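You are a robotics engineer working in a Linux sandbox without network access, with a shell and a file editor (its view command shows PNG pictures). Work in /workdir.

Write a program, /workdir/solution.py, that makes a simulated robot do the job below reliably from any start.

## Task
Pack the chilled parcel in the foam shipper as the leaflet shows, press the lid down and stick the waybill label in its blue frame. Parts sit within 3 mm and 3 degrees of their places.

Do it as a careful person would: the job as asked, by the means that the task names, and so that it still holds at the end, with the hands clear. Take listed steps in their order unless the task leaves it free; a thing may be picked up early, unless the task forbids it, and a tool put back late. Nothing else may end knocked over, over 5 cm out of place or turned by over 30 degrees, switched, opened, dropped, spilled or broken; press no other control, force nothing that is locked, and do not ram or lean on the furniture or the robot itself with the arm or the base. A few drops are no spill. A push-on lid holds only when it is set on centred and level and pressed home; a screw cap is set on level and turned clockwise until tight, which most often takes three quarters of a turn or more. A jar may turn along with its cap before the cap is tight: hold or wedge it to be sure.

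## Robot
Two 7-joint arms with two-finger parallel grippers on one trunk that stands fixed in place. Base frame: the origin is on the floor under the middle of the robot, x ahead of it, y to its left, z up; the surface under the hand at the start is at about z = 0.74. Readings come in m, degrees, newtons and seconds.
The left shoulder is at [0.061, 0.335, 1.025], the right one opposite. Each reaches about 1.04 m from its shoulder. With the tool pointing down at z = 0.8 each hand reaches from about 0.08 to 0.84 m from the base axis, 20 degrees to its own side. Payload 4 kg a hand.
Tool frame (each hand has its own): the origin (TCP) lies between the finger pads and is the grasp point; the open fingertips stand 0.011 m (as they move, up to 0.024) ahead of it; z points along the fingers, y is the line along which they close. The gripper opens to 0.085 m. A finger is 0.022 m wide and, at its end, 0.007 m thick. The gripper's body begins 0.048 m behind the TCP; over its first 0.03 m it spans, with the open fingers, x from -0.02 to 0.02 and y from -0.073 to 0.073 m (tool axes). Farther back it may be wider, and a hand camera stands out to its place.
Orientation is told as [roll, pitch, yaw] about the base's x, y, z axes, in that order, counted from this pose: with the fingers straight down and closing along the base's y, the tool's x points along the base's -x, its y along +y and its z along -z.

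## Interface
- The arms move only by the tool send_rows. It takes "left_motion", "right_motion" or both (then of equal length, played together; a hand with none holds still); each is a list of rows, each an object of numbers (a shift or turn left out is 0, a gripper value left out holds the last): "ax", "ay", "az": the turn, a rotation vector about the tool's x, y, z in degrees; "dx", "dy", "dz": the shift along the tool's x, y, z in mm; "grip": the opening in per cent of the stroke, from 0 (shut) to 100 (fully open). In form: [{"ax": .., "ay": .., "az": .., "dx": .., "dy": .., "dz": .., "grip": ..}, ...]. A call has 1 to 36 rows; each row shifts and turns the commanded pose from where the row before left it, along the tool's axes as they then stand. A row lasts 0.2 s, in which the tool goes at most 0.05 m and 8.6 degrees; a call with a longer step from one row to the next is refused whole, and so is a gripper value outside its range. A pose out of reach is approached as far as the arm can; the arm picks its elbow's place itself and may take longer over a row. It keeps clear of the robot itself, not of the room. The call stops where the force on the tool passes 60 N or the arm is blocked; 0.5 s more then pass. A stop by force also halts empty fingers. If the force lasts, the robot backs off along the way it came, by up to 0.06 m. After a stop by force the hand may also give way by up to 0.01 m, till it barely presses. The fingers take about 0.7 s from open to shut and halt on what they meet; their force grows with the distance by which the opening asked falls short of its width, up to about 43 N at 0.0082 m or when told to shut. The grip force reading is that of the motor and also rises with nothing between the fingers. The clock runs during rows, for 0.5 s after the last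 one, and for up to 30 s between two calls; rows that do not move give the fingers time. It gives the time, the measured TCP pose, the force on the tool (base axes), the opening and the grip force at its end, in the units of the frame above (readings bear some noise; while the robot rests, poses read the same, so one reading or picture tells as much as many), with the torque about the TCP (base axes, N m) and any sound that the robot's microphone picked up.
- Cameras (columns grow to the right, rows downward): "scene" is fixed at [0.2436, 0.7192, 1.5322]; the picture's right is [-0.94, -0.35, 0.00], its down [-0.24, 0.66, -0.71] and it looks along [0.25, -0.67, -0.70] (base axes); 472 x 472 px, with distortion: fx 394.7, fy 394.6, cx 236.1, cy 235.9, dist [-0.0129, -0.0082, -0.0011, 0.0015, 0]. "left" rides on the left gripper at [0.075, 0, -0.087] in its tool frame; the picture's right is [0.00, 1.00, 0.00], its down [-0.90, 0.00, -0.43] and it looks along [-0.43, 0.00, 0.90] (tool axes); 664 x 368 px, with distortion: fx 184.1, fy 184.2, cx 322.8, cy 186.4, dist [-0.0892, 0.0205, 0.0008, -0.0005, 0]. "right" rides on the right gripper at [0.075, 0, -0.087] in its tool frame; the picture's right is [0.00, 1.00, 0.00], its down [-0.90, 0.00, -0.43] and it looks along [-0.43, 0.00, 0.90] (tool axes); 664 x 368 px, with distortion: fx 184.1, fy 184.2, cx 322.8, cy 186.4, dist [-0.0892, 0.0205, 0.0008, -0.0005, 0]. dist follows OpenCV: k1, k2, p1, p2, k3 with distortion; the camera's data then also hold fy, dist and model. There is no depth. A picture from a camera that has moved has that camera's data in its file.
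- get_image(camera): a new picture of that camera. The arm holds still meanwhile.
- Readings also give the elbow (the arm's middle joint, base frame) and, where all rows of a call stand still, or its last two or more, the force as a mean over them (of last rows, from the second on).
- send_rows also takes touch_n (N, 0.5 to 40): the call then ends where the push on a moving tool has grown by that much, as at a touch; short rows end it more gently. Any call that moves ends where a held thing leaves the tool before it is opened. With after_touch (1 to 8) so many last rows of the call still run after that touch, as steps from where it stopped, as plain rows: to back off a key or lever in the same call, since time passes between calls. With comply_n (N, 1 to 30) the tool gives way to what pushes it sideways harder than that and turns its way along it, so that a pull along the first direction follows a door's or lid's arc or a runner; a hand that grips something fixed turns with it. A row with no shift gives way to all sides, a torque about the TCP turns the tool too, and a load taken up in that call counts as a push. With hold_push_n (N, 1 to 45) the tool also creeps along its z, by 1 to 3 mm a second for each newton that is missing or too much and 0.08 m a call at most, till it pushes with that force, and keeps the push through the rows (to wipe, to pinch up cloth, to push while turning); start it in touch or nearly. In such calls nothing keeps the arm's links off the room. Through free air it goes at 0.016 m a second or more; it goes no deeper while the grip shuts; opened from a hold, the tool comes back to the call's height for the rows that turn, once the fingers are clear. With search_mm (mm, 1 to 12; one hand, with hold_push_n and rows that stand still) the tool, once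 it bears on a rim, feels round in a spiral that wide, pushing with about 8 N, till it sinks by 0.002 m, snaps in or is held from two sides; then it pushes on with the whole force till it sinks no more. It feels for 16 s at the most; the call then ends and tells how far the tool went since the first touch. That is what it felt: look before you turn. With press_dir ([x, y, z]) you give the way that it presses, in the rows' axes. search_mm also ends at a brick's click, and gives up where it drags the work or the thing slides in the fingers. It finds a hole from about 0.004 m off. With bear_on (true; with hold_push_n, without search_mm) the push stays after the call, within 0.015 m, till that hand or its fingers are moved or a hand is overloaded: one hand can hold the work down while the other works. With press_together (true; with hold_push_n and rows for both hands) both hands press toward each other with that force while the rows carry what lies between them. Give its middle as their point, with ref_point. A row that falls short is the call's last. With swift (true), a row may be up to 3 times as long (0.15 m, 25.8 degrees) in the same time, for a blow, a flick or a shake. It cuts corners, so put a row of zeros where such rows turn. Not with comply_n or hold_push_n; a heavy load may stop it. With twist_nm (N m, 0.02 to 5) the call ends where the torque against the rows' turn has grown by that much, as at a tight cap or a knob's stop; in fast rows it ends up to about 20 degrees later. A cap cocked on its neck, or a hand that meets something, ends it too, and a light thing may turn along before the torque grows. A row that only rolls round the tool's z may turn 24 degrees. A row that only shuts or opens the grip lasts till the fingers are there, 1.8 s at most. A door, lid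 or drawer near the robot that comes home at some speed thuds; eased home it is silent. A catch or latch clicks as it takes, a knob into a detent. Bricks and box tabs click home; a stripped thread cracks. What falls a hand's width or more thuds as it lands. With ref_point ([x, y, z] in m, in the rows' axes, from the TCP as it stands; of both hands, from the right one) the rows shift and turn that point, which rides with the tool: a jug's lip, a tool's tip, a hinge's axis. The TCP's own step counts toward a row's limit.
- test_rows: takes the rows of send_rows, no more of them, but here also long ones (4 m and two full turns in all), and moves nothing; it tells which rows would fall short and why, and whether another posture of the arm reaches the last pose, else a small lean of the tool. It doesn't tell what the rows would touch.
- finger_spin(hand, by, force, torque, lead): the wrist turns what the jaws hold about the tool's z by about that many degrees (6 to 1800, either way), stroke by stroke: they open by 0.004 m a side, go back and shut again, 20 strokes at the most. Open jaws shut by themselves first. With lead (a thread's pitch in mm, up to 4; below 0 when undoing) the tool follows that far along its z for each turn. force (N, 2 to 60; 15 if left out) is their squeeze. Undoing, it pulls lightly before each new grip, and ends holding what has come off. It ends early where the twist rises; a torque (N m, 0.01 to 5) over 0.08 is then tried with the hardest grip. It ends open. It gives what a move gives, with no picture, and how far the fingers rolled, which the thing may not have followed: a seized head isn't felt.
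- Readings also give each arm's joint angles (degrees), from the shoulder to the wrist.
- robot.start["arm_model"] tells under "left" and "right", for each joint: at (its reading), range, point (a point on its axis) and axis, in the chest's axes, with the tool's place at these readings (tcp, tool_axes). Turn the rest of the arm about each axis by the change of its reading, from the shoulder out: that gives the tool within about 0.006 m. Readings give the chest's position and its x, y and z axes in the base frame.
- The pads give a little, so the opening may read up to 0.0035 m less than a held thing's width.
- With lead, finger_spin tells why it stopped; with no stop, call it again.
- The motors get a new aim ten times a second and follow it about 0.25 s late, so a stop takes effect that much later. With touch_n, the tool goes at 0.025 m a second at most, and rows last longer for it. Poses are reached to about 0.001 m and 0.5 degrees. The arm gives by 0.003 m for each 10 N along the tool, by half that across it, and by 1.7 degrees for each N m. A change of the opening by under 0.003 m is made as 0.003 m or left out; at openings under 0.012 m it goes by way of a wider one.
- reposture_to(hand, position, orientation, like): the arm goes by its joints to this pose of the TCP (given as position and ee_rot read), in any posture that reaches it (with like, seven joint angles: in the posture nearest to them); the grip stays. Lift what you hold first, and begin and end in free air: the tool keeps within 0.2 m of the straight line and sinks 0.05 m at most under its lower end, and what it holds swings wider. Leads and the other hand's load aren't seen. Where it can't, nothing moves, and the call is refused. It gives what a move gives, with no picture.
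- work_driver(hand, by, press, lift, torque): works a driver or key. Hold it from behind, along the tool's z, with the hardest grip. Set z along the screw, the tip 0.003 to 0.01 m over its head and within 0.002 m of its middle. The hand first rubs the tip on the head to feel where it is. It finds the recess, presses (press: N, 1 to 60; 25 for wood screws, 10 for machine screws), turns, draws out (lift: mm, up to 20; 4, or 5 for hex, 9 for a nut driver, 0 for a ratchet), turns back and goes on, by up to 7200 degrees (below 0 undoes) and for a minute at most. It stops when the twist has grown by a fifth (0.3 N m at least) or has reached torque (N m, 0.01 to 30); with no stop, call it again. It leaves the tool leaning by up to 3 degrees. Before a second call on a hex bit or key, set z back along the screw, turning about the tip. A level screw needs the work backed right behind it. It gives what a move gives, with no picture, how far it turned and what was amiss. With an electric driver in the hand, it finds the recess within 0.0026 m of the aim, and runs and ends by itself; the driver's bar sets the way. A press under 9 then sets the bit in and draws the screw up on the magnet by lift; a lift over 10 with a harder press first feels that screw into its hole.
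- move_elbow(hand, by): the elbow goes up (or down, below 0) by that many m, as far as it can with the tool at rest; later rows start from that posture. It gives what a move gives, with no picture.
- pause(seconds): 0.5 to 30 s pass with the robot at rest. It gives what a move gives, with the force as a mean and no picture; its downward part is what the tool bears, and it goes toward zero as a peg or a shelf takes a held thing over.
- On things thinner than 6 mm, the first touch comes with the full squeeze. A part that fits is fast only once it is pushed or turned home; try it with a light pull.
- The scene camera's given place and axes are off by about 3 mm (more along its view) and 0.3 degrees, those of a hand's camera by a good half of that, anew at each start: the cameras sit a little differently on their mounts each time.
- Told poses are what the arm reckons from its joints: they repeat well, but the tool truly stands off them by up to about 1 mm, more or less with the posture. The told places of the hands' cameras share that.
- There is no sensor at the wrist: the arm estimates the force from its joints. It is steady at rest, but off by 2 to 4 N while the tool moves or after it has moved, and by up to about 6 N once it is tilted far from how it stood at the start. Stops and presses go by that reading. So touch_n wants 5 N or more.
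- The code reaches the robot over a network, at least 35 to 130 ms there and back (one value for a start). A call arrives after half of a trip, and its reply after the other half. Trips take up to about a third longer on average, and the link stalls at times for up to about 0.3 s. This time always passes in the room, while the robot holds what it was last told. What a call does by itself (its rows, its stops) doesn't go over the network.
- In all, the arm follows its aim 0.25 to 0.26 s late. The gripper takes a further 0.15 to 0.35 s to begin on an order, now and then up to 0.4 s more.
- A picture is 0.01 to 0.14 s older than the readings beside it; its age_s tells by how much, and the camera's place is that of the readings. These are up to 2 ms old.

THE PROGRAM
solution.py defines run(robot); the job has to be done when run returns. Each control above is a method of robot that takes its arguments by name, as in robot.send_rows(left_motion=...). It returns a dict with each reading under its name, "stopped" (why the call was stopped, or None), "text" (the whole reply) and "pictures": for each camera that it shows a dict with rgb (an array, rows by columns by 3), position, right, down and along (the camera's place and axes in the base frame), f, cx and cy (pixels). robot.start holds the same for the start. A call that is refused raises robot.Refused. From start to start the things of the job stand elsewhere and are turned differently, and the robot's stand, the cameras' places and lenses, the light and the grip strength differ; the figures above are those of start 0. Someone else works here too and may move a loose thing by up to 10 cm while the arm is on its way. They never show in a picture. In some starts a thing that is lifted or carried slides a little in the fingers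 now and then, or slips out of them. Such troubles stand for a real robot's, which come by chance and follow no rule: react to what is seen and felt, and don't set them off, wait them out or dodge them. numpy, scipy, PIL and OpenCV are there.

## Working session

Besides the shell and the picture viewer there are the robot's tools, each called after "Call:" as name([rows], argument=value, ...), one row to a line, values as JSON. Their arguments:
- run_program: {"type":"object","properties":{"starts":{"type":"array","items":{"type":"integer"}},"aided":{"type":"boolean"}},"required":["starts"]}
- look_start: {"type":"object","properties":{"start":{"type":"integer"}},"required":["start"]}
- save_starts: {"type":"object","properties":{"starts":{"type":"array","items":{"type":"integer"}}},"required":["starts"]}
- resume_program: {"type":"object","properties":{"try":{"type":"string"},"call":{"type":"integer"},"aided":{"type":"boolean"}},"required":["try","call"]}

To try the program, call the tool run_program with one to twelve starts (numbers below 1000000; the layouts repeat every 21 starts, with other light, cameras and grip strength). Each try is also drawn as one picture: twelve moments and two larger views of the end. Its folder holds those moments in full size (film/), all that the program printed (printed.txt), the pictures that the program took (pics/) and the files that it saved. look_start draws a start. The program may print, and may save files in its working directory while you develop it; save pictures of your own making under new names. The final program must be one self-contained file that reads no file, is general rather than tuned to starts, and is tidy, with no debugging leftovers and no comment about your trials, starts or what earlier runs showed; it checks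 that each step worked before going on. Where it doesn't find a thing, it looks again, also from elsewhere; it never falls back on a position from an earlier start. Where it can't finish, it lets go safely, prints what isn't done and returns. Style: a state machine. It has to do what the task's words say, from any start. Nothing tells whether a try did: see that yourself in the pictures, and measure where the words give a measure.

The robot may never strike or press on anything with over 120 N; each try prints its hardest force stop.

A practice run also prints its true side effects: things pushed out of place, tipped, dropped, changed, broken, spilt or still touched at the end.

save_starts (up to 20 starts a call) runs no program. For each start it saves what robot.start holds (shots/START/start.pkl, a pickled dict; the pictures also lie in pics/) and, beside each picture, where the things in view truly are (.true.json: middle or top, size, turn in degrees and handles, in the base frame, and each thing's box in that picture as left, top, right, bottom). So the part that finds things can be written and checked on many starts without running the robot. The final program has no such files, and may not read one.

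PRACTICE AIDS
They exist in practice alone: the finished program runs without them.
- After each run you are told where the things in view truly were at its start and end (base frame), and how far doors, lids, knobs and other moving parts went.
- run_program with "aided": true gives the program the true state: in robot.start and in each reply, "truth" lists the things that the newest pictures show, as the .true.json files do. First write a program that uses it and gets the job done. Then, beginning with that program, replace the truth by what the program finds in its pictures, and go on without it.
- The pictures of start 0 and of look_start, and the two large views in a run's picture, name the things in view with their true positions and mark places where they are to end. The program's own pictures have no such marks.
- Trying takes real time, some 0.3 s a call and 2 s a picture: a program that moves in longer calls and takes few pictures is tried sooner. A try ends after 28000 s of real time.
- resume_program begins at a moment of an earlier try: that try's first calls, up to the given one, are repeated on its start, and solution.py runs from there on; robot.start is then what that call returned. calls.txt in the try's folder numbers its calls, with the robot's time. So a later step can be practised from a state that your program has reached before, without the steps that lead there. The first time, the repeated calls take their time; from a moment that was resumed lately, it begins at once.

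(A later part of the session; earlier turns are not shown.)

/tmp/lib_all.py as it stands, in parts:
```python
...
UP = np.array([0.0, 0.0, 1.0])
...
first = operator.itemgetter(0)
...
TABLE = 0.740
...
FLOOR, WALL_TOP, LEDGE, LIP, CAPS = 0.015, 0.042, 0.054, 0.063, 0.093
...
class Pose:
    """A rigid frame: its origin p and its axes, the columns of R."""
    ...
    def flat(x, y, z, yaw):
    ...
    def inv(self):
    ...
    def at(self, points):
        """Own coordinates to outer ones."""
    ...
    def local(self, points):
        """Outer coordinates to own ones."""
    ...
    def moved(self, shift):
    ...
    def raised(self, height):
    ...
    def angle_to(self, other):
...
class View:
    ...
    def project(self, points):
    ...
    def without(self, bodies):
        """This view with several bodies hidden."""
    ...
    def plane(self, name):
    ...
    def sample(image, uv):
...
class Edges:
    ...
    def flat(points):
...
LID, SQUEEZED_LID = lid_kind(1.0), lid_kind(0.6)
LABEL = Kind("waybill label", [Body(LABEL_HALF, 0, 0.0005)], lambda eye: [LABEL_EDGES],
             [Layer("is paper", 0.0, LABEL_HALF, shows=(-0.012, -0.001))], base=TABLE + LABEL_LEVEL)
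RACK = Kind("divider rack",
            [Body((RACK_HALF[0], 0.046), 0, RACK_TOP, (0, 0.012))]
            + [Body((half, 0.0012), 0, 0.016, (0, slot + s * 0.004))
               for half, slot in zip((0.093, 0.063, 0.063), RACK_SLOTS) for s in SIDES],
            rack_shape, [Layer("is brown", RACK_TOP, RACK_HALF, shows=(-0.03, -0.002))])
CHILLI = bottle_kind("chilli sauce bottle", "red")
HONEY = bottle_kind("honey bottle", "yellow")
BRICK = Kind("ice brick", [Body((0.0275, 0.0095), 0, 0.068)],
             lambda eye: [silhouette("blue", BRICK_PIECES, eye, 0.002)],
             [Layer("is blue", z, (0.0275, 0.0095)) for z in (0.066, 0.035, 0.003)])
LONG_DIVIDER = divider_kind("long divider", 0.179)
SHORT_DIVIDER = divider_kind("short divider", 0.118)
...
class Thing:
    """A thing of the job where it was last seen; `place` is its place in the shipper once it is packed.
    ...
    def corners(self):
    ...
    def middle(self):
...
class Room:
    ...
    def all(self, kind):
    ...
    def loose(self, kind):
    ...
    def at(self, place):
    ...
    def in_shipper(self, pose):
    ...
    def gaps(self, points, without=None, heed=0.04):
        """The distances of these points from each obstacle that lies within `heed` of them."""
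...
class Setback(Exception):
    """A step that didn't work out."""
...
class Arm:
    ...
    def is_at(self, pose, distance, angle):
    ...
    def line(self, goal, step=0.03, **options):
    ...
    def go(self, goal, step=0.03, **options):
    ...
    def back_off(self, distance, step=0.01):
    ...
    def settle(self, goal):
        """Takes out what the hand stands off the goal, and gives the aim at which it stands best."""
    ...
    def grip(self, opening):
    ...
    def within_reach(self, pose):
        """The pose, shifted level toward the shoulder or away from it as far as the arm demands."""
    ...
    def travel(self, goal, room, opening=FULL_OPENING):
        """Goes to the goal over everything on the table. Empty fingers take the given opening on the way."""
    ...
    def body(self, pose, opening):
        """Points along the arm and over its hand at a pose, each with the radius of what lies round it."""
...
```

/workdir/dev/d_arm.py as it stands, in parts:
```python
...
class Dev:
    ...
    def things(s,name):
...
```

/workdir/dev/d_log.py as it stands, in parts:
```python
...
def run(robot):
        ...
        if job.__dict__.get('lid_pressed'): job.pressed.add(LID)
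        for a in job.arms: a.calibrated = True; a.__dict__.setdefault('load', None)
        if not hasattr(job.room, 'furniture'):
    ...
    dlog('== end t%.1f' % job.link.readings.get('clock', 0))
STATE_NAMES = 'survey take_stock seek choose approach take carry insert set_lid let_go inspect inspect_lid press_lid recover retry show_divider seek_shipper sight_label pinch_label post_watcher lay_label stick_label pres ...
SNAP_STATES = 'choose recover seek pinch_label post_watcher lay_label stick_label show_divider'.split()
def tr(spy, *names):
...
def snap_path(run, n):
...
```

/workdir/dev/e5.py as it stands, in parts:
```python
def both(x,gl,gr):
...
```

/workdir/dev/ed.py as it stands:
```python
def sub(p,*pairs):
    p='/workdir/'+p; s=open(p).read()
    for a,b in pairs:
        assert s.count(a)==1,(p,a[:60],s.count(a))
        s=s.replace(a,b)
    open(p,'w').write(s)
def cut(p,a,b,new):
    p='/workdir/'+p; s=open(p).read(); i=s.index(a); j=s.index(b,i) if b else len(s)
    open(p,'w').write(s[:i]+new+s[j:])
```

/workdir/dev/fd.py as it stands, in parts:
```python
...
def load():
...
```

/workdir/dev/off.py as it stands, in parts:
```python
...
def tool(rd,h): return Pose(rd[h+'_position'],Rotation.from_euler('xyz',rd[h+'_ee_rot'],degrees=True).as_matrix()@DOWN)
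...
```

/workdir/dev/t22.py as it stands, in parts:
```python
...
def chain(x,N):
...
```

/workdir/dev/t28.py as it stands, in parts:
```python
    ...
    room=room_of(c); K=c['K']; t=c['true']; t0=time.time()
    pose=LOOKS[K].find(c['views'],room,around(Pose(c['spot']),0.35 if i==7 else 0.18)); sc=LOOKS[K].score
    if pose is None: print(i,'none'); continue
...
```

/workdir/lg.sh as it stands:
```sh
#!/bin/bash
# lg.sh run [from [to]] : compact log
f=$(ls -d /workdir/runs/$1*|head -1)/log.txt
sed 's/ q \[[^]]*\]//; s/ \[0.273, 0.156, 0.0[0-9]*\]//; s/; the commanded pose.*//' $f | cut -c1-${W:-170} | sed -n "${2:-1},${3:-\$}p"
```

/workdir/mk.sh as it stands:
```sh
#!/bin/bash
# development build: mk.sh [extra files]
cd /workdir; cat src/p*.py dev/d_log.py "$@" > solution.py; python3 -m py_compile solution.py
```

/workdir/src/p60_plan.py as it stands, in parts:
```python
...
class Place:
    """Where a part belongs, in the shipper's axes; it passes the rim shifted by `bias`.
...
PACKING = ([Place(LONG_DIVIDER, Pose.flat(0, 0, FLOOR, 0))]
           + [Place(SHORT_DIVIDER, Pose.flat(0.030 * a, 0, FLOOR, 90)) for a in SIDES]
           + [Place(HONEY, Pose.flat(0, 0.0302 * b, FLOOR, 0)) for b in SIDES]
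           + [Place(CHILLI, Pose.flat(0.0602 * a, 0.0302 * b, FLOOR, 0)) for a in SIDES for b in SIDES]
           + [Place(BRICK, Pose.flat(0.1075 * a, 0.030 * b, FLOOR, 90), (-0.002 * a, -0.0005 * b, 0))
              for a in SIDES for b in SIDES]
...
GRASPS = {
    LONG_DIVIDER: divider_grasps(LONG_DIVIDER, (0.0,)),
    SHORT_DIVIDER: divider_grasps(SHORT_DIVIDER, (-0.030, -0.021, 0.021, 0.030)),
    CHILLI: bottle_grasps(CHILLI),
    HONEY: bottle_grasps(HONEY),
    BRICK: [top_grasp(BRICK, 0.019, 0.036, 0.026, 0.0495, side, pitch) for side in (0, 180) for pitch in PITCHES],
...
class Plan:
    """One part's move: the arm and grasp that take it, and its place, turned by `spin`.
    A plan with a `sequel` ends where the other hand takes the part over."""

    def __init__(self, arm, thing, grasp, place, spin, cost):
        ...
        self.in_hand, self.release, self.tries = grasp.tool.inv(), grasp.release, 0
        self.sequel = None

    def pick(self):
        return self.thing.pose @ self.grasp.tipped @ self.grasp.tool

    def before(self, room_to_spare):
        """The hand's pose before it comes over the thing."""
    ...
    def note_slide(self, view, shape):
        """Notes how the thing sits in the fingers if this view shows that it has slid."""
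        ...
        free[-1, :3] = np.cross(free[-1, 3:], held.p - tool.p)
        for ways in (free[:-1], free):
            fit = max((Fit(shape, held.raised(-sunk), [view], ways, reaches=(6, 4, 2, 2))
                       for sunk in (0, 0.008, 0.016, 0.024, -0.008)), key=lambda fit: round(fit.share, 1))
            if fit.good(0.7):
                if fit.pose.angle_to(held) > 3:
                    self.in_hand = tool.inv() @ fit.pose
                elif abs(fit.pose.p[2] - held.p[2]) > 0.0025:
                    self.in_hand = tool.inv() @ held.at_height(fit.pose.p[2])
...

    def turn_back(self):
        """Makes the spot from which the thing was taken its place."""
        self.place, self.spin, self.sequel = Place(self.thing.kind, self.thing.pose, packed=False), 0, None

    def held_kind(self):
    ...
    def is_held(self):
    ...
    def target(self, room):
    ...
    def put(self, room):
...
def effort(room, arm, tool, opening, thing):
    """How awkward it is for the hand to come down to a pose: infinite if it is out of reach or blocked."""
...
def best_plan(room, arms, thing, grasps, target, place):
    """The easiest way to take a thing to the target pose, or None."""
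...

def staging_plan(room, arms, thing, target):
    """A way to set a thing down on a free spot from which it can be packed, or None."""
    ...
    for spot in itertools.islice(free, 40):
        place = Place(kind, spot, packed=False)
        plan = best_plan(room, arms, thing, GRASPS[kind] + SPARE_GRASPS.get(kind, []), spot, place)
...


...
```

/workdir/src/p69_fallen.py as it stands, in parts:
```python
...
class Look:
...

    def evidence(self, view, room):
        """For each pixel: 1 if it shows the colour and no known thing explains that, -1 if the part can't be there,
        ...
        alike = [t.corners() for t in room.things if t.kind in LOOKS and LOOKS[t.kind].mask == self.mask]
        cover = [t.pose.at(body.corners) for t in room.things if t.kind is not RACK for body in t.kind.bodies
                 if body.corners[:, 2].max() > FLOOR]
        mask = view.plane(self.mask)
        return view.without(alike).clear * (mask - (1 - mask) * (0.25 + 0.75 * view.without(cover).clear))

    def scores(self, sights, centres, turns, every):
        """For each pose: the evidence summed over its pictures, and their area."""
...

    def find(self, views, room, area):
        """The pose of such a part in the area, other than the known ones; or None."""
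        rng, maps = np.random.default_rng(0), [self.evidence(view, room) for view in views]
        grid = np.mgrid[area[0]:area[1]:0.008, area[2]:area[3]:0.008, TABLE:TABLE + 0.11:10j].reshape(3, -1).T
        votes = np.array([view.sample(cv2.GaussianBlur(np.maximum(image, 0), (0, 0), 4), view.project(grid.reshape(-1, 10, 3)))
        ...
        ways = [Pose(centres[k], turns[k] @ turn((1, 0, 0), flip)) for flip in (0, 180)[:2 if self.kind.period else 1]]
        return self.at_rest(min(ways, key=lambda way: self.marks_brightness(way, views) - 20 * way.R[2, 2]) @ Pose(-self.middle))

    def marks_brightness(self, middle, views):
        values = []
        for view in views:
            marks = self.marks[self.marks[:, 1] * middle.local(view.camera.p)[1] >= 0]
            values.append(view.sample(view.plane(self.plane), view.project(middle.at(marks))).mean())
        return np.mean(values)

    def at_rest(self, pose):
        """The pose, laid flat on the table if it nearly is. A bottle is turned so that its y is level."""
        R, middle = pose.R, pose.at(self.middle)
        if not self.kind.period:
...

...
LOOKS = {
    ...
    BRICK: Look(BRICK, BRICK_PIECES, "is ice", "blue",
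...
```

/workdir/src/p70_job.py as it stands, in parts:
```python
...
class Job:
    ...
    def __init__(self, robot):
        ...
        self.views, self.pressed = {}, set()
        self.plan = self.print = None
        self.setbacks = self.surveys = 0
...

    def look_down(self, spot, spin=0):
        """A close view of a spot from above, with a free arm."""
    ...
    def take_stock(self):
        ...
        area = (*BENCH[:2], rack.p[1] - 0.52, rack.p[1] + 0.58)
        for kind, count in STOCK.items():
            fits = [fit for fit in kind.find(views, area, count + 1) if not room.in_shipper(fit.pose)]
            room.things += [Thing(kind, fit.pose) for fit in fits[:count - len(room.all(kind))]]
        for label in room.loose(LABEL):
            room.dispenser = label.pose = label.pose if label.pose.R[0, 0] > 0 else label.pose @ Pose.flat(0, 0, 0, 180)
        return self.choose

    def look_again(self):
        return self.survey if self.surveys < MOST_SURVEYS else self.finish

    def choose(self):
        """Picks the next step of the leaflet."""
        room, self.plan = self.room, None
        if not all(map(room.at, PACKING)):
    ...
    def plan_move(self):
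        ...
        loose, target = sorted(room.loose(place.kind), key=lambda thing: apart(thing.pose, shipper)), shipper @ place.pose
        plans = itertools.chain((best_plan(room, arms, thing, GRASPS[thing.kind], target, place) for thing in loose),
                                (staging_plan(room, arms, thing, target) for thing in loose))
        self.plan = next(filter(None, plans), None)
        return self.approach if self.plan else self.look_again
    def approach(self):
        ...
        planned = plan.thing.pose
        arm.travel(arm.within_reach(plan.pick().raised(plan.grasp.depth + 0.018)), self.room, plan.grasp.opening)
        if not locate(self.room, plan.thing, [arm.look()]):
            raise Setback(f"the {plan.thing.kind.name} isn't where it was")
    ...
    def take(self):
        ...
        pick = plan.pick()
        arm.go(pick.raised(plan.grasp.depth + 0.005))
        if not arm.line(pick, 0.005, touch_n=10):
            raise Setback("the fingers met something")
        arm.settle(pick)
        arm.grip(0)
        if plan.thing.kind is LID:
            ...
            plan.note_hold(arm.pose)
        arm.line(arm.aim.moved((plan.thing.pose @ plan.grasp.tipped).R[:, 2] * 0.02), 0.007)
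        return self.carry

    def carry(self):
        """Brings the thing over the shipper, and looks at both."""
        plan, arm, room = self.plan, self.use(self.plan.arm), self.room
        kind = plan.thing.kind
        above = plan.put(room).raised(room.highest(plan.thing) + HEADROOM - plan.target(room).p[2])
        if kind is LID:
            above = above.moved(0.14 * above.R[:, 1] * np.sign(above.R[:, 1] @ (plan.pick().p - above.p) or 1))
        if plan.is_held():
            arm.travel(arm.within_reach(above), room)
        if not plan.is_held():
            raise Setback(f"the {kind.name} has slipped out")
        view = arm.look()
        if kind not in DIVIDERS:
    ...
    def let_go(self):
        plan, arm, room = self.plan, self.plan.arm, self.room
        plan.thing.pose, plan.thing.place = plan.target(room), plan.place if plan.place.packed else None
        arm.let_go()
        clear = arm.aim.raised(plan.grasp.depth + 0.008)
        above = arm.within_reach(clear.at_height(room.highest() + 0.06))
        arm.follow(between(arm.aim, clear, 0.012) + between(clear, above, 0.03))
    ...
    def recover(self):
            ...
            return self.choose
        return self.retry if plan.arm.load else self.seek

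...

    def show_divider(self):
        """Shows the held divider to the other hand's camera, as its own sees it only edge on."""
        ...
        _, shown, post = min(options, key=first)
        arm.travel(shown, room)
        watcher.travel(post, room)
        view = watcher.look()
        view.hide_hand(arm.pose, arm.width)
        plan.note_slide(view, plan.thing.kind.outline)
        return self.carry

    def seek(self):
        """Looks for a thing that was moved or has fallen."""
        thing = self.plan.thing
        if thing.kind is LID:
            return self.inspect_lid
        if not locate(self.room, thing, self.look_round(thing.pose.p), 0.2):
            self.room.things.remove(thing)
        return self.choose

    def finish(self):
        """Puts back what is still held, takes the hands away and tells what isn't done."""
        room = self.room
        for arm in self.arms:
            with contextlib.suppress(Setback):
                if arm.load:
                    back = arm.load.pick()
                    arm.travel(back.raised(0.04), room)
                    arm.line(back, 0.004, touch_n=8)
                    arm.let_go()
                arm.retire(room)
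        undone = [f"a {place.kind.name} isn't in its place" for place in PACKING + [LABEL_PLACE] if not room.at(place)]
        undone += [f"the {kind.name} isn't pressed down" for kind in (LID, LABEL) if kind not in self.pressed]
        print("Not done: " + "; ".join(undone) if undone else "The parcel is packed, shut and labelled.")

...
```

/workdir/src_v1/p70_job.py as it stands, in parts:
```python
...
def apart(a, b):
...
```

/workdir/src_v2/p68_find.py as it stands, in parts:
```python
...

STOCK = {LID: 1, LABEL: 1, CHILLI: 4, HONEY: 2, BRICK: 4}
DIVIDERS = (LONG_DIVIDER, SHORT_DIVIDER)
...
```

View /workdir/v/a.png

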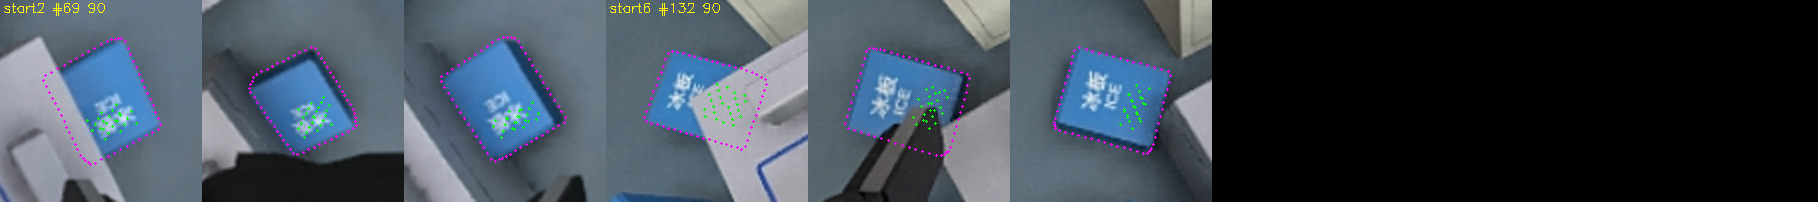

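```bash
cd /workdir/dev && cat ../src/p35_fit.py | sed -n 60,150p; cat ../src/p65_label.py | sed -n 1,70p
```

```text
            edges = edges.only(view.sees(pose.at(edges.points)))
        if len(edges.points):
            self.measure(edges, pose, reach)

    def measure(self, edges, pose, reach):
        view, world = self.view, pose.at(edges.points)
        uv = view.project(world)
        along = unit(view.project(world + 1e-4 * edges.along @ pose.R.T) - uv + 1e-9)
        normal = along[:, ::-1] * [1, -1]
        side = ((view.project(world + 1e-4 * edges.bright @ pose.R.T) - uv) * normal).sum(1)
        normal *= np.where(side < 0, -1, 1)[:, None]
        steps = np.arange(-reach - 1.5, reach + 1.51, 0.5)
        line = uv[:, None] + steps[:, None] * normal[:, None]
        profile = sum(view.sample(view.plane(edges.plane), line + k * along[:, None]) for k in (-0.7, 0, 0.7)) / 3
        slope = (profile[:, 4:] + profile[:, 3:-1] - profile[:, 1:-3] - profile[:, :-4]) / 3
        clear = view.sample(view.clear, line[:, 3:-3]) > 0.99
        steps, rows = steps[3:-3], np.arange(len(uv))
        peaks = slope[:, 1:-1] * (clear & (slope[:, 1:-1] >= slope[:, :-2]) & (slope[:, 1:-1] > slope[:, 2:]))
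        best = np.argmax(peaks * np.exp(-0.5 * (steps / reach) ** 2), 1)
        before, at, after = (slope[rows, best + k] for k in range(3))
        offset = steps[best] + 0.25 * np.clip((after - before) / np.maximum(2 * at - before - after, 1e-6), -1, 1)
        found = peaks[rows, best] > edges.least
        self.looked = len(uv)
        self.points, self.uv, self.normal = edges.points[found], (uv + offset[:, None] * normal)[found], normal[found]

    def misses(self, pose, camera=None):
        seen = self.view.pixels((camera or self.view.camera).local(pose.at(self.points)))
        return ((seen - self.uv) * self.normal).sum(1)


def traces(shape, pose, views, reach):
    found = [Trace(view, edges, pose, reach) for view in views for edges in shape(pose.local(view.camera.p))]
    return [t for t in found if t.looked]


def solve(misses, start, scale, rounds=3):
    """Robust least squares. `misses(x)` is in pixels; x counts in expected spreads, which hold it near 0."""
    x = np.array(start, float)
    for _ in range(rounds):
        r = misses(x)
        J = np.column_stack([(misses(x + 1e-3 * e) - r) / 1e-3 for e in np.eye(len(x))])
        w = 1 / (1 + (r / scale) ** 2) ** 2
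        x -= np.linalg.solve(J.T @ (J * w[:, None]) + np.eye(len(x)), J.T @ (w * r) + x)
    return x


def freedoms(*ways):
    """The ways in which a fit may move a thing: ("shift", direction, metres) or ("turn", axis, degrees)."""
    return np.array([np.r_[unit(v) * size, 0, 0, 0] if way == "shift" else np.r_[0, 0, 0, unit(v) * np.radians(size)]
                     for way, v, size in ways])


ON_LEVEL = freedoms(("shift", (1, 0, 0), 0.01), ("shift", (0, 1, 0), 0.01), ("turn", UP, 8))
ANYHOW = freedoms(("shift", (1, 0, 0), 0.005), ("shift", (0, 1, 0), 0.005), ("shift", UP, 0.008),
                  ("turn", UP, 3), ("turn", (1, 0, 0), 3), ("turn", (0, 1, 0), 3))


class Fit:
    """A shape fitted to pictures: its pose, how many edge points could be seen and the share that agree."""

    def __init__(self, shape, guess, views, free=ON_LEVEL, reaches=(5, 3, 2)):
        x, self.pose, found = np.zeros(len(free)), guess, []
        for reach in reaches:
            found = traces(shape, self.pose, views, reach)
            if not found:
                break
            x = solve(lambda x: np.concatenate([t.misses(guess.nudged(x @ free)) for t in found]), x, reach / 2.5)
            self.pose = guess.nudged(x @ free)
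        self.seen = sum(t.looked for t in found)
        self.share = sum(int((np.abs(t.misses(self.pose)) < 1.0).sum()) for t in found) / max(self.seen, 1)

    def good(self, share=0.55, seen=20):
        return self.share >= share and self.seen >= seen


def calibrate(views, shape, guess, mount):
    """Finds a hand camera's mount error from its pictures of a level thing. Gives it and the thing's pose."""
    spread = np.array([0.002, 0.002, 0.002, 0.004, 0.004, 0.004])
    x = np.r_[np.r_[mount.p, np.radians(turn_vector(mount.R))] / spread, np.zeros(3)]

    def unpack(x):
        return Pose().nudged(x[:6] * spread), guess.nudged(x[6:] @ ON_LEVEL)

    def misses(x):
        mount, pose = unpack(x)
        return np.concatenate([np.zeros(0)] + [t.misses(pose, t.view.told @ mount) for t in found])

    for reach in (8, 6, 4, 2, 2):
        mount, pose = unpack(x)
        for view in views:
            view.camera = view.told @ mount


# ---------------------------------------------------------------- handling the label

LABEL_BITE = 0.018                      # how far the fingers reach over the label's short edge
LABEL_OPENING = 0.028
PANEL = 2 * LABEL_HALF[0] / 3           # the label bends much like three stiff panels on springy hinges
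FAR_EDGE, FAR_PANEL = Pose((LABEL_HALF[0], 0, 0)), (LABEL_HALF[0] - PANEL / 2, 0, 0)
# The far panel's rise in degrees while it is steered, while it is checked, and once the glue has taken.
STEEP, SHALLOW, LAID = 28, 12, -20
# How a hand may stand to watch the label: its distance, height and pitch.
STANCES = ((0.10, 0.06, 35), (0.14, 0.06, 43), (0.19, 0.06, 53), (0.15, 0.10, 35), (0.12, 0.08, 20), (0.16, 0.07, 25))


def label_hold(x, height, slope, flip, swing):
    """A hand that holds a sheet by its faces, in the axes of the label or its frame: the fingertips are at x and
    `height`, and the pads slope down along x. `flip` tells the camera's side; `swing` turns the pads in their plane."""
    axes = hand_axes(90 * flip, 0, flip * (90 - slope)) @ turn((0, 1, 0), swing)
    return Pose(np.array([x, 0, height]) - tip_ahead(0) * axes[:, 2], axes)


class LabelPlan:
    """The label's move: the arm, its pinch on the feeder, and the end of the frame from which it is laid."""

    def __init__(self, arm, thing, flip, swing, pinch_slope, end, slope):
        self.arm, self.thing, self.flip, self.swing, self.slope = arm, thing, flip, swing, slope
        self.pinch = label_hold(LABEL_BITE - LABEL_HALF[0], 0, pinch_slope, flip, swing)
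        self.end, self.hanging = Pose.flat(0, 0, LID_TOP, end), 44 + slope / 2
        self.shift, self.release, self.tries = Pose(), 0.012, 0

    def pick(self):
        return self.thing.pose @ self.pinch

    def outline(self):
        """Where the label's far end may hang, in tool axes."""
        down = -label_hold(0, 0, self.slope, self.flip, self.swing).R[2]
        return (tip_ahead(0) + 3 * PANEL - LABEL_BITE) * np.array([UP, down])

    def frame(self, room):
        return room.one(LID).pose @ self.end

    def laying(self, room, rise):
        """The hand's pose while the label rests on its far edge and the far panel rises by this angle.
        Below 0 that panel lies flat, and the middle one comes down."""
        lengths = np.array([PANEL - LABEL_BITE, PANEL, PANEL])
        slopes = np.radians([self.slope, (self.slope + 2 * rise) / 3 + 5, max(rise, 0)])
        x, height = LABEL_HALF[0] - lengths @ np.cos(slopes), lengths @ np.sin(slopes)
        return self.frame(room) @ self.shift @ label_hold(x, height, self.slope, self.flip, self.swing)

    def arc(self, room, high, low):
        return [self.laying(room, rise) for rise in np.linspace(high, low, int((high - low) / 4) + 2)]


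def label_plan(room, arms):
    """The easiest way to take the label to its frame, or None."""
    label, best, least = room.one(LABEL), None, np.inf
    for arm, flip, swing in itertools.product(arms, SIDES, (0, 12, -12, 24, -24, 36, -36)):
        pinches, lays = [], []
        for slope in (15, 25, 35, 45):
            tool = LabelPlan(arm, label, flip, swing, slope, 0, 44).pick()
            cost = sum(effort(room, arm, tool.moved(-back * label.pose.R[:, 0]), LABEL_OPENING, label) for back in (0, 0.03))
            pinches.append((cost / 2 + (slope / 15) ** 2, slope))
        for end, slope in itertools.product((0, 180), range(44, 81, 6)):
            plan = LabelPlan(arm, label, flip, swing, 15, end, slope)
            cost = sum(effort(room, arm, plan.laying(room, rise), plan.release, label) for rise in (plan.hanging, LAID))
            lays.append((cost / 2 + slope / 4, end, slope))
        cost = min(pinches)[0] + min(lays)[0] + abs(swing) / 2
        if cost < least:
            best, least = LabelPlan(arm, label, flip, swing, min(pinches)[1], *min(lays)[1:]), cost
    return best
```

```bash
cd /workdir/dev && cp -r ../src ../src_v3 && python3 - <<'EOF'
from ed import *
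sub('src/p60_plan.py',
("""    A plan with a `sequel` ends where the other hand takes the part over.\"\"\"
""","""    A plan with a `sequel` ends where the other hand takes the part over. The hold on a fallen divider is `unsure`.\"\"\"
"""),
("""        self.sequel = None

    def pick""","""        self.sequel, self.unsure = None, thing.fallen and thing.kind in DIVIDERS

    def pick"""),
("""        for ways in (free[:-1], free):
""","""        for ways in (free,) if self.unsure else (free[:-1], free):
"""),
("""                if fit.pose.angle_to(held) > 3:
                    self.in_hand = tool.inv() @ fit.pose
""","""                if self.unsure or fit.pose.angle_to(held) > 3:
                    self.in_hand = tool.inv() @ fit.pose.moved(y * (y @ (held.p - fit.pose.p)))
"""),
("""    def turn_back(self):
        \"\"\"Makes the spot from which the thing was taken its place.\"\"\"
        self.place, self.spin, self.sequel = Place(self.thing.kind, self.thing.pose, packed=False), 0, None
""","""    def turn_back(self, room):
        \"\"\"Makes the spot from which the thing was taken its place; or, if it had fallen, a free one nearby.\"\"\"
        spots = (spot for spot in (free_spots(room, self.thing) if self.thing.fallen else ())
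                 if np.isfinite(effort(room, self.arm, spot @ self.in_hand.inv(), self.release, self.thing)))
        self.place, self.spin, self.sequel = Place(self.thing.kind, next(spots, self.thing.pose), packed=False), 0, None
"""))
cut('src/p60_plan.py','def staging_plan','        place = Place(kind, spot, packed=False)','''def free_spots(room, thing):
    """Poses on the table at which a thing would stand free, the nearest first."""
    spots = [Pose.flat(x, y, TABLE, yaw) for x in np.arange(0.34, 0.7, 0.04) for y in np.arange(-0.44, 0.45, 0.04)
             for yaw in (0, 45, 90, 135)[:4 if thing.kind.period else 1]]
    return (spot for spot in sorted(spots, key=lambda spot: apart(spot, thing.pose))
            if np.sort(room.gaps(spot.at(thing.kind.corners) + 0.02 * UP, thing))[1:2].min(initial=1) > 0.035)


def staging_plan(room, arms, thing, target):
    """A way to set a thing down on a free spot from which it can be packed, or None."""
    kind = thing.kind
    for spot in itertools.islice(free_spots(room, thing), 40):
''')
cut('src/p69_fallen.py','    def evidence','    def scores','''    def evidence(self, view, bare, room):
        """For each pixel: 1 if it shows the colour and no known thing explains that, -1 if the part can't be there,
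        and about 0 where it may be hidden."""
        alike = [t.corners() for t in room.things if t.kind in LOOKS and LOOKS[t.kind].mask == self.mask]
        mask = view.plane(self.mask)
        return view.without(alike).clear * (mask - (1 - mask) * (0.25 + 0.75 * bare.clear))

''')
sub('src/p69_fallen.py',
("""        rng, maps = np.random.default_rng(0), [self.evidence(view, room) for view in views]
""","""        cover = [t.pose.at(body.corners) for t in room.things if t.kind is not RACK for body in t.kind.bodies
                 if body.corners[:, 2].max() > FLOOR]
        bare = [view.without(cover) for view in views]
        rng, maps = np.random.default_rng(0), [self.evidence(*pair, room) for pair in zip(views, bare)]
"""),
("self.marks_brightness(way, views)","self.marks_brightness(way, bare)"))
cut('src/p69_fallen.py','    def marks_brightness','    def at_rest','''    def marks_brightness(self, middle, views):
        """How bright the spots are at which the marks would be, above all in the views where nothing can hide them."""
        samples = []
        for view in views:
            uv = view.project(middle.at(self.marks[self.marks[:, 1] * middle.local(view.camera.p)[1] >= 0]))
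            samples.append((view.sample(view.plane(self.plane), uv), view.sample(view.clear, uv) + 0.02))
        values, weights = np.hstack(samples)
        return np.average(values, weights=weights)

''')
sub('src/p70_job.py',
("self.plan = self.print = None","self.plan = self.print = self.sought = None"),
("""            room.dispenser = label.pose = label.pose if label.pose.R[0, 0] > 0 else label.pose @ Pose.flat(0, 0, 0, 180)
        return self.choose
""","""            room.dispenser = label.pose = label.pose if label.pose.R[0, 0] > 0 else label.pose @ Pose.flat(0, 0, 0, 180)
        for kind, look in LOOKS.items():
            pose = len(room.all(kind)) < STOCK[kind] and look.find(views, room, area)
            if pose:
                self.sought = Thing(kind, pose)
                room.things.append(self.sought)
                return self.seek
        return self.choose
"""),
("""        for kind, count in STOCK.items():
            fits = [fit for fit in kind.find(views, area, count + 1) if not room.in_shipper(fit.pose)]
            room.things += [Thing(kind, fit.pose) for fit in fits[:count - len(room.all(kind))]]
""","""        for kind in (LID, LABEL, CHILLI, HONEY, BRICK):
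            fits = [fit for fit in kind.find(views, area, STOCK[kind] + 1) if not room.in_shipper(fit.pose)]
            room.things += [Thing(kind, fit.pose) for fit in fits[:STOCK[kind] - len(room.all(kind))]]
"""),
("""        plans = itertools.chain((best_plan(room, arms, thing, GRASPS[thing.kind], target, place) for thing in loose),
                                (staging_plan(room, arms, thing, target) for thing in loose))
""","""        fallen, standing = ([thing for thing in loose if thing.fallen is case] for case in (True, False))
        plans = itertools.chain((rescue_plan(room, arms, thing, target, place) for thing in fallen),
                                (best_plan(room, arms, thing, GRASPS[thing.kind], target, place) for thing in standing),
                                (staging_plan(room, arms, thing, target) for thing in standing))
"""),
("""        arm.travel(arm.within_reach(plan.pick().raised(plan.grasp.depth + 0.018)), self.room, plan.grasp.opening)
        if not""","""        arm.travel(arm.within_reach(plan.before(0.018)), self.room, plan.grasp.opening)
        if plan.thing.fallen:
            return self.take
        if not"""),
("""        arm.go(pick.raised(plan.grasp.depth + 0.005))
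        if not arm.line(pick, 0.005, touch_n=10):
            raise Setback("the fingers met something")
        arm.settle(pick)
""","""        arm.go(plan.before(0.005))
        if arm.line(pick, 0.005, touch_n=10):
            arm.settle(pick)
        elif not (plan.thing.fallen and arm.is_at(pick, 0.005, 3)):
            raise Setback("the fingers met something")
"""),
("""        arm.line(arm.aim.moved((plan.thing.pose @ plan.grasp.tipped).R[:, 2] * 0.02), 0.007)
        return self.carry

    def carry(self):
        \"\"\"Brings the thing over the shipper, and looks at both.\"\"\"
        plan, arm, room = self.plan, self.use(self.plan.arm), self.room
        kind = plan.thing.kind
""","""        arm.line(arm.aim.moved(0.02 * (UP if plan.thing.fallen else (plan.thing.pose @ plan.grasp.tipped).R[:, 2])), 0.007)
        return self.carry

    def hand_over(self):
        \"\"\"Passes the part to the other hand, which takes it as it has to go in.\"\"\"
        giving, taking, room = self.plan, self.plan.sequel, self.room
        giver, taker = giving.arm, taking.arm
        giver.travel(giving.put(room), room)
        giving.check_hold()
        hold = giver.pose @ giving.in_hand @ taking.grasp.tool
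        taker.travel(hold @ Pose(-0.09 * UP), room, taking.grasp.opening)
        taker.go(hold @ Pose(-0.05 * UP), 0.02)
        if taker.line(hold, 0.005, touch_n=8):
            taker.grip(0)
        if not taking.is_held():
            taker.grip(taking.grasp.opening)
            taker.back_off(0.09)
            raise Setback(f"the other hand missed the {giving.thing.kind.name}")
        self.plan = taker.load = taking
        giver.let_go()
        giver.back_off(0.08)
        return self.carry

    def carry(self):
        \"\"\"Brings the thing over the shipper, and looks at both.\"\"\"
        plan, arm, room = self.plan, self.use(self.plan.arm), self.room
        kind = plan.thing.kind
        plan.check_hold()
        if plan.sequel:
            return self.hand_over
        if plan.unsure:
            return self.show_divider
"""),
("""        if plan.is_held():
            arm.travel(arm.within_reach(above), room)
        if not plan.is_held():
            raise Setback(f"the {kind.name} has slipped out")
""","""        arm.travel(arm.within_reach(above), room)
        plan.check_hold()
"""),
("""        plan.thing.pose, plan.thing.place = plan.target(room), plan.place if plan.place.packed else None
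        arm.let_go()
""","""        plan.thing.pose, plan.thing.place = plan.target(room), plan.place if plan.place.packed else None
        plan.thing.fallen = False
        arm.let_go()
"""))
cut('src/p70_job.py','        return self.retry if plan.arm.load else self.seek','    def show_divider','''        self.sought = plan.thing
        return self.retry if plan.arm.load else self.seek

    def retry(self):
        plan, thing = self.plan, self.plan.thing
        if not plan.is_held():
            below = plan.arm.pose @ plan.in_hand
            if plan.place.packed and apart(below, plan.target(self.room)) < 0.01:
                return self.let_go
            plan.arm.load = None
            if apart(below, thing.pose) > 0.01:
                thing.pose = Pose.flat(*below.p[:2], TABLE, below.yaw)
            return self.seek
        if plan.tries > len(NUDGES):
            plan.turn_back(self.room)
        return self.show_divider if thing.kind in DIVIDERS and plan.tries % 3 == 1 and not plan.sequel else self.carry

''')
sub('src/p70_job.py',
("""        arm.travel(shown, room)
        watcher.travel(post, room)
""","""        arm.travel(shown, room)
        plan.check_hold()
        watcher.travel(post, room)
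"""),
("""        plan.note_slide(view, plan.thing.kind.outline)
""","""        plan.note_slide(view, plan.thing.kind.outline)
        plan.unsure = False
"""))
cut('src/p70_job.py','    def seek(self)','    def finish','''    def seek(self):
        """Looks for a thing that was moved or has fallen, and at what it may have shifted."""
        room, thing = self.room, self.sought
        if thing.kind is LID:
            return self.inspect_lid
        last = Pose(thing.middle())
        views = self.look_round(last.p)
        sight_shipper(room, views)
        for lid in room.loose(LID):
            locate(room, lid, views)
        if thing.kind not in DIVIDERS and not thing.fallen and locate(room, thing, views, 0.2):
            return self.choose
        room.things.remove(thing)
        pose = LOOKS[thing.kind].find(views, room, around(last, 0.2))
        if not pose:
            return self.look_again
        thing.pose, thing.fallen = pose, thing.kind in DIVIDERS or pose.tilt > 1 or pose.p[2] > TABLE + 0.001
        room.things.append(thing)
        if apart(Pose(thing.middle()), last) > 0.06:
            raise Setback(f"the {thing.kind.name} needs a closer look")
        return self.choose

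''')
sub('src/p70_job.py',
("""                    back = arm.load.pick()
""","""                    back = arm.load.set_back(room)
""") if False else ("""                    back = arm.load.pick()
""","""                    back = arm.load.pick()
"""))
sub('src/p60_plan.py',
("""    def outline(self):
        \"\"\"Points round the held thing""","""    def check_hold(self):
        if not self.is_held():
            raise Setback(f"the {self.thing.kind.name} has slipped out")

    def outline(self):
        \"\"\"Points round the held thing"""))
sub('src/p68_find.py',("STOCK = {LID: 1, LABEL: 1, CHILLI: 4, HONEY: 2, BRICK: 4}","STOCK = {LID: 1, LABEL: 1, CHILLI: 4, HONEY: 2, BRICK: 4, LONG_DIVIDER: 1, SHORT_DIVIDER: 2}"))
sub('dev/d_log.py',
("""        for a in job.arms: a.calibrated = True;""","""        for t in job.room.things: t.__dict__.setdefault('fallen', False)
        if job.plan:
            job.plan.__dict__.setdefault('sequel', None); job.plan.__dict__.setdefault('unsure', False)
        job.__dict__.setdefault('sought', job.plan and job.plan.thing)
        for a in job.arms: a.calibrated = True;"""),
("take carry insert","take hand_over drag carry insert"),
("SNAP_STATES = 'choose recover seek","SNAP_STATES = 'choose recover seek hand_over drag"))
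EOF
grep -n "def seek(self)" -A28 ../src/p70_job.py
```

```text
482:    def seek(self):
483-        """Looks for a thing that was moved or has fallen, and at what it may have shifted."""
484-        room, thing = self.room, self.sought
485-        if thing.kind is LID:
486-            return self.inspect_lid
487-        last = Pose(thing.middle())
488-        views = self.look_round(last.p)
489-        sight_shipper(room, views)
490-        for lid in room.loose(LID):
491-            locate(room, lid, views)
492-        if thing.kind not in DIVIDERS and not thing.fallen and locate(room, thing, views, 0.2):
493-            return self.choose
494-        room.things.remove(thing)
495-        pose = LOOKS[thing.kind].find(views, room, around(last, 0.2))
496-        if not pose:
497-            return self.look_again
498-        thing.pose, thing.fallen = pose, thing.kind in DIVIDERS or pose.tilt > 1 or pose.p[2] > TABLE + 0.001
499-        room.things.append(thing)
500-        if apart(Pose(thing.middle()), last) > 0.06:
501-            raise Setback(f"the {thing.kind.name} needs a closer look")
502-        return self.choose
503-
504-    def finish(self):
505-        """Puts back what is still held, takes the hands away and tells what isn't done."""
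506-        room = self.room
507-        for arm in self.arms:
508-            with contextlib.suppress(Setback):
509-                if arm.load:
510-                    back = arm.load.pick()
```

```bash
cd /workdir/dev && python3 - <<'EOF'
from ed import *
cut('src/p70_job.py','    def seek(self)','    def finish','''    def seek(self):
        """Looks for a thing that was moved or has fallen."""
        room, thing, self.plan = self.room, self.sought, None
        if thing.kind is LID:
            return self.inspect_lid
        views = self.review(thing.middle())
        if thing.kind not in DIVIDERS and not thing.fallen and locate(room, thing, views, 0.2):
            return self.choose
        look, others = LOOKS[thing.kind], [other for other in room.things if other is not thing]
        pose = look.find(views, others, around(thing.pose, 0.2))
        if pose and apart(pose, thing.pose) > 0.06:
            pose = look.find(self.review(pose.at(look.middle)), others, around(pose, 0.12))
        if not pose:
            room.things = others
            return self.look_again
        thing.pose, thing.fallen = pose, thing.kind in DIVIDERS or pose.tilt > 1 or pose.p[2] > TABLE + 0.001
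        return self.choose

''')
sub('src/p70_job.py',
("thing.fallen is case","thing.fallen == case"),
("look.find(views, room, area)","look.find(views, room.things, area)"),
("""    def look_down(self""","""    def review(self, spot):
        \"\"\"Looks round a spot where something fell, and notes if that has shifted the shipper or the lid.\"\"\"
        views = self.look_round(spot)
        sight_shipper(self.room, views)
        for lid in self.room.loose(LID):
            locate(self.room, lid, views)
        return views

    def look_down(self"""),
("back = arm.load.pick()","back = arm.load.turn_back(room)"))
sub('src/p60_plan.py',
("""        \"\"\"Makes the spot from which the thing was taken its place; or, if it had fallen, a free one nearby.\"\"\"
""","""        \"\"\"Makes the spot from which the thing was taken its place; or, if it had fallen, a free one nearby.
        Gives the hand's pose there.\"\"\"
"""),
("""packed=False), 0, None
""","""packed=False), 0, None
        return self.put(room)
"""))
sub('src/p65_label.py',("""    def outline(self):""","""    def turn_back(self, room):
        return self.pick()

    def outline(self):"""))
sub('src/p69_fallen.py',
("def evidence(self, view, bare, room)","def evidence(self, view, bare, known)"),
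("for t in room.things if t.kind in LOOKS","for t in known if t.kind in LOOKS"),
("def find(self, views, room, area)","def find(self, views, known, area)"),
("other than the known ones;","other than the known things;"),
("for t in room.things if t.kind is not RACK","for t in known if t.kind is not RACK"),
("self.evidence(*pair, room)","self.evidence(*pair, known)"))
EOF
sed -i "s/find(c\['views'\],room,/find(c['views'],room.things,/" t28.py t29.py
python3 t28.py rest | head -30
cd /workdir; cat > dev/x30.py <<'EOF'
RESUME = (snap_path('045_start52', 53), 'seek')
def STOP_AT(job, name): return name == 'choose' and job.room.at(PACKING[0])
EOF
./mk.sh dev/x30.py
```

```text
1 ice b 0.91 [-0.7 -0.1  0.5] tilt 90/90 n nan 1.7s
7 ice b 0.97 [4.  2.1 0.5] tilt 90/90 n 0 1.8s
8 honey 0.75 [ 1.3 -0.2 -0.9] tilt 90/90 n 90 1.6s
11 ice b 0.96 [-0.3 -0.6  0.5] tilt 90/90 n 0 1.7s
13 ice b 0.85 [-0.3  0.1  0.5] tilt 90/90 n 0 1.7s
24 ice b 0.84 [-0.4 -0.8  0.5] tilt 90/90 n 0 1.8s
25 honey 0.55 [-1.7 -1.2 -0.9] tilt 90/90 n 90 1.5s
27 ice b 0.79 [-0.2 -0.8  0.5] tilt 90/90 n 0 1.9s
33 ice b 0.81 [-0.4 -0.4  0.5] tilt 90/90 n 0 1.8s
35 ice b 0.97 [ 1.  -0.7  0.5] tilt 90/90 n 0 1.8s
36 honey 0.58 [-2.7  2.1 -0.9] tilt 90/90 n 90 1.5s
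38 ice b 0.90 [ 0.  -1.5  0.5] tilt 90/90 n 0 1.8s
44 ice b 0.83 [ 0.3 -1.   0.5] tilt 90/90 n nan 1.7s
52 ice b 0.82 [-0.5 -1.4  0.5] tilt 90/90 n 90 1.7s
56 ice b 0.77 [ 0.  -1.1  0.5] tilt 90/90 n 0 1.7s
58 chill 0.70 [-1.2  1.  -0.9] tilt 90/90 n 90 1.4s
60 ice b 0.84 [1.9 0.9 3.2] tilt 88/90 n 9 1.6s/workdir/dev/t28.py:12: RuntimeWarning: invalid value encountered in arccos
  print(i,c['kind'][:5],'%.2f'%sc,e.round(1),'tilt %.0f/%d'%(pose.tilt,t['tilt']),'yaw %.0f'%wrap(pose.yaw-tpose(t).yaw,180) if 'div' in c['kind'] else 'n %.0f'%np.degrees(np.arccos(abs(pose.R[2,1]))),'%.1fs'%(time.time()-t0))
```

Call:
resume_program(try="045_start52", call=53, aided=true)

```text
start 52: the program ran to its end; ended at 145 s after 43 calls; force stops 0; side effects: none; picture: runs/062_start52/film.png
truly, at the start (base frame, m): foam shipper middle [0.421, -0.077, 0.771], turned 6.0 degrees; long divider middle [0.763, -0.07, 0.767], turned -90.0 degrees; short divider middle [0.725, -0.07, 0.767], turned -90.0 degrees; short divider middle [0.687, -0.07, 0.767], turned -90.0 degrees; chilli sauce bottle middle [0.604, -0.312, 0.779], turned 128.0 degrees; honey bottle middle [0.357, -0.409, 0.779], turned 121.0 degrees; chilli sauce bottle middle [0.427, -0.305, 0.779], turned 159.0 degrees; chilli sauce bottle middle [0.733, -0.433, 0.779], turned 6.0 degrees; honey bottle middle [0.553, -0.475, 0.779], turned -26.0 degrees; chilli sauce bottle middle [0.623, -0.088, 0.779], turned 74.0 degrees; ice brick middle [0.731, 0.309, 0.774], turned -114.0 degrees; ice brick middle [0.405, 0.085, 0.774], turned -119.0 degrees; ice brick middle [0.884, 0.272, 0.774], turned -55.0 degrees; ice brick middle [0.542, 0.303, 0.774], turned -142.0 degrees; foam lid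 middle [0.622, 0.157, 0.777], turned 4.0 degrees; waybill label middle [0.74, -0.308, 0.815], turned -92.0 degrees
truly, at the end (base frame, m): foam shipper middle [0.421, -0.077, 0.771], turned 6.0 degrees; long divider middle [0.421, -0.077, 0.777], turned -174.0 degrees; short divider middle [0.722, -0.07, 0.767], turned -90.0 degrees; short divider middle [0.687, -0.07, 0.767], turned -90.0 degrees; chilli sauce bottle middle [0.604, -0.312, 0.779], turned 128.0 degrees; honey bottle middle [0.357, -0.409, 0.779], turned 121.0 degrees; chilli sauce bottle middle [0.427, -0.305, 0.779], turned 159.0 degrees; chilli sauce bottle middle [0.733, -0.433, 0.779], turned 6.0 degrees; honey bottle middle [0.553, -0.475, 0.779], turned -26.0 degrees; chilli sauce bottle middle [0.623, -0.088, 0.779], turned 74.0 degrees; ice brick middle [0.731, 0.309, 0.774], turned -114.0 degrees; ice brick middle [0.405, 0.085, 0.774], turned -119.0 degrees; ice brick middle [0.884, 0.272, 0.774], turned -55.0 degrees; ice brick middle [0.542, 0.303, 0.774], turned -142.0 degrees; foam lid middle [0.622, 0.157, 0.777], turned 4.0 degrees; waybill label middle [0.74, -0.308, 0.815], turned -92.0 degrees
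```

```bash
cd /workdir; ./lg.sh 062
```

```text
== seek #53 t71.0 
  #55 t73.9 send_ r n10 [0.6066, -0.0071, 0.8969] F [-1.1, -0.3, -0.4] w 0.0853 0.0 
  #56 pic right | label-lid [85.2, -472.1, 38.0] yaw -6.0 tilt 0 z [0.815, 0.816] lid tilt 0 | lid true-believed [1.0, 0.2, 0.0]
  #58 t75.5 send_ r n4 [0.6886, -0.0926, 0.9052] F [-0.4, -0.8, 0.6] w 0.0853 0.0 
  #59 pic right | label-lid [85.2, -472.1, 38.0] yaw -6.0 tilt 0 z [0.815, 0.816] lid tilt 0 | lid true-believed [1.0, 0.2, 0.0]
  #61 t77.4 send_ r n5 [0.738, -0.2363, 0.8963] F [-0.3, -0.9, -0.2] w 0.0853 0.0 
  #62 pic right | label-lid [85.2, -472.1, 38.0] yaw -6.0 tilt 0 z [0.815, 0.816] lid tilt 0 | lid true-believed [1.0, 0.2, 0.0]
     fit[sight_shipper] share 0.99 n69 shift [1.2, 0.1, 0.0] turn 0.1
== choose #62 t77.4 
== approach #62 t77.4 long divider right pitch 4 lean 0 depth 40 cost 11
  #64 t88.0 send_ r n12 [0.744, -0.1739, 0.8304] F [0.4, -0.2, 1.7] w 0.0613 0.0 
== take #64 t88.0 
  #65 t89.0 send_ r n2 [0.7443, -0.1693, 0.8184] F [0.0, -1.4, 0.8] w 0.0613 0.0 
  #66 t91.8 send_ r n11 [0.744, -0.1541, 0.7759] F [-0.3, -1.7, 1.3] w 0.0613 0.0 
  #67 t95.1 send_ r n1 [0.7478, -0.1547, 0.7772] F [5.7, 0.5, 1.4] w 0.0435 25.9 
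  #68 t96.5 send_ r n4 [0.7441, -0.1542, 0.7964] F [0.3, -0.4, -0.3] w 0.0432 25.5 
== carry #68 t96.5 
== hand_over #68 t96.5 
  #70 t101.3 send_ r n20 [0.4919, -0.0331, 1.0036] F [0.3, -2.0, 0.5] w 0.0432 26.0 
  #72 t104.0 send_ l n10 [0.5736, 0.066, 1.0421] F [0.6, 0.3, -4.2] w 0.0205 0.1 
  #73 t105.2 send_ l n3 [0.5691, 0.0417, 1.0108] F [-2.0, 0.7, -4.3] w 0.0205 0.1 
  #74 t108.3 send_ l n12 [0.5629, 0.01, 0.9732] F [0.4, 1.5, -4.3] w 0.0205 0.2 
  #75 t109.7 send_ l n1 [0.5635, 0.01, 0.9739] F [1.2, -1.1, -2.2] w 0.0032 20.7 
  #76 t110.9 send_ r n1 [0.4919, -0.0337, 1.0038] F [-0.8, -2.4, 1.0] w 0.0551 0.1 
  #77 t113.5 send_ r n10 [0.5016, -0.0829, 1.0662] F [0.8, -2.7, 1.1] w 0.0551 0.1 
== carry #77 t113.5 
  #79 t116.2 send_ r n10 [0.4195, -0.4499, 1.0204] F [-0.9, -0.3, -0.5] w 0.0853 0.0 
== show_divider #79 t116.2 
  #81 t118.4 send_ l n7 [0.5507, 0.0001, 0.9295] F [-2.3, 1.8, -0.4] w 0.0027 21.3 
  #83 t123.6 send_ r n22 [0.5937, -0.1634, 0.9302] F [0.3, -2.5, 1.2] w 0.0853 0.2 
  #84 pic right | true-believed tool [-1.1, 0.9, -0.0] yaw 0.0 tilt 0 | shipper [0.6, -0.9] -0.3
     fit[note_slide] share 0.80 n134 shift [-2.4, -1.7, 0.5] turn 0.1
     fit[note_slide] share 0.80 n134 shift [-2.4, -1.7, 0.5] turn 0.0
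     fit[note_slide] share 0.80 n134 shift [-2.5, -1.7, 0.4] turn 0.1
== carry #84 t123.6 
  #86 t128.9 send_ r n22 [0.4194, -0.4491, 1.0206] F [-0.7, 0.8, -0.5] w 0.0853 0.1 
  #88 t130.6 send_ l n5 [0.4237, -0.0764, 0.8957] F [-2.3, -0.3, 0.5] w 0.0027 21.1 
  #89 pic left | true-believed tool [1.6, 0.5, -0.3] yaw -0.2 tilt 0 | shipper [0.6, -0.9] -0.3
     fit[sight_shipper] share 1.00 n176 shift [-1.3, 0.0, 0.0] turn 0.0
== insert #89 t130.6 
  #90 t133.6 send_ l n11 [0.4226, -0.0772, 0.8485] F [-1.6, 0.3, -1.8] w 0.0027 21.0 
  #91 t134.6 send_ l n2 [0.4217, -0.0758, 0.847] F [-1.3, 0.6, -1.9] w 0.0027 20.9 
  #92 t139.4 send_ l n23 [0.4226, -0.0762, 0.7927] F [-1.4, 0.1, 0.1] w 0.0027 20.9 stopped in row 21 (left hand): the force on the tool changed by as much as was asked
== let_go #92 t139.4 
     LETGO [1.0, -0.5, -1.3]
  #93 t140.6 send_ l n1 [0.4225, -0.0762, 0.7927] F [-1.2, -0.1, -0.2] w 0.014 0.1 
  #94 t142.8 send_ l n8 [0.4222, -0.0752, 0.8952] F [-3.2, 0.3, -3.4] w 0.014 0.1 
  #95 t144.4 send_ l n1 [0.4223, -0.0751, 0.8949] F [-3.3, 0.4, -3.4] w 0.0848 0.1 
== inspect #95 t144.4 
  #96 pic left | true-believed box [1.7, -1.1, 0.0] yaw -0.3 tilt 0 | shipper [1.9, -0.9] -0.3
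     fit[sight_shipper] share 0.99 n216 shift [-0.3, 0.3, 0.0] turn 0.0
     fit[stands_packed] share 1.00 n94 shift [0.6, -0.1, 0.0] turn 0.1
== choose #96 t144.4 
== end t144.4
```

```bash
cd /workdir; cat > dev/x30.py <<'EOF'
RESUME = (snap_path('045_start42', 69), 'seek')
def STOP_AT(job, name): return name == 'choose' and job.room.at(PACKING[0])
EOF
./mk.sh dev/x30.py
```

```text
(no output)
```

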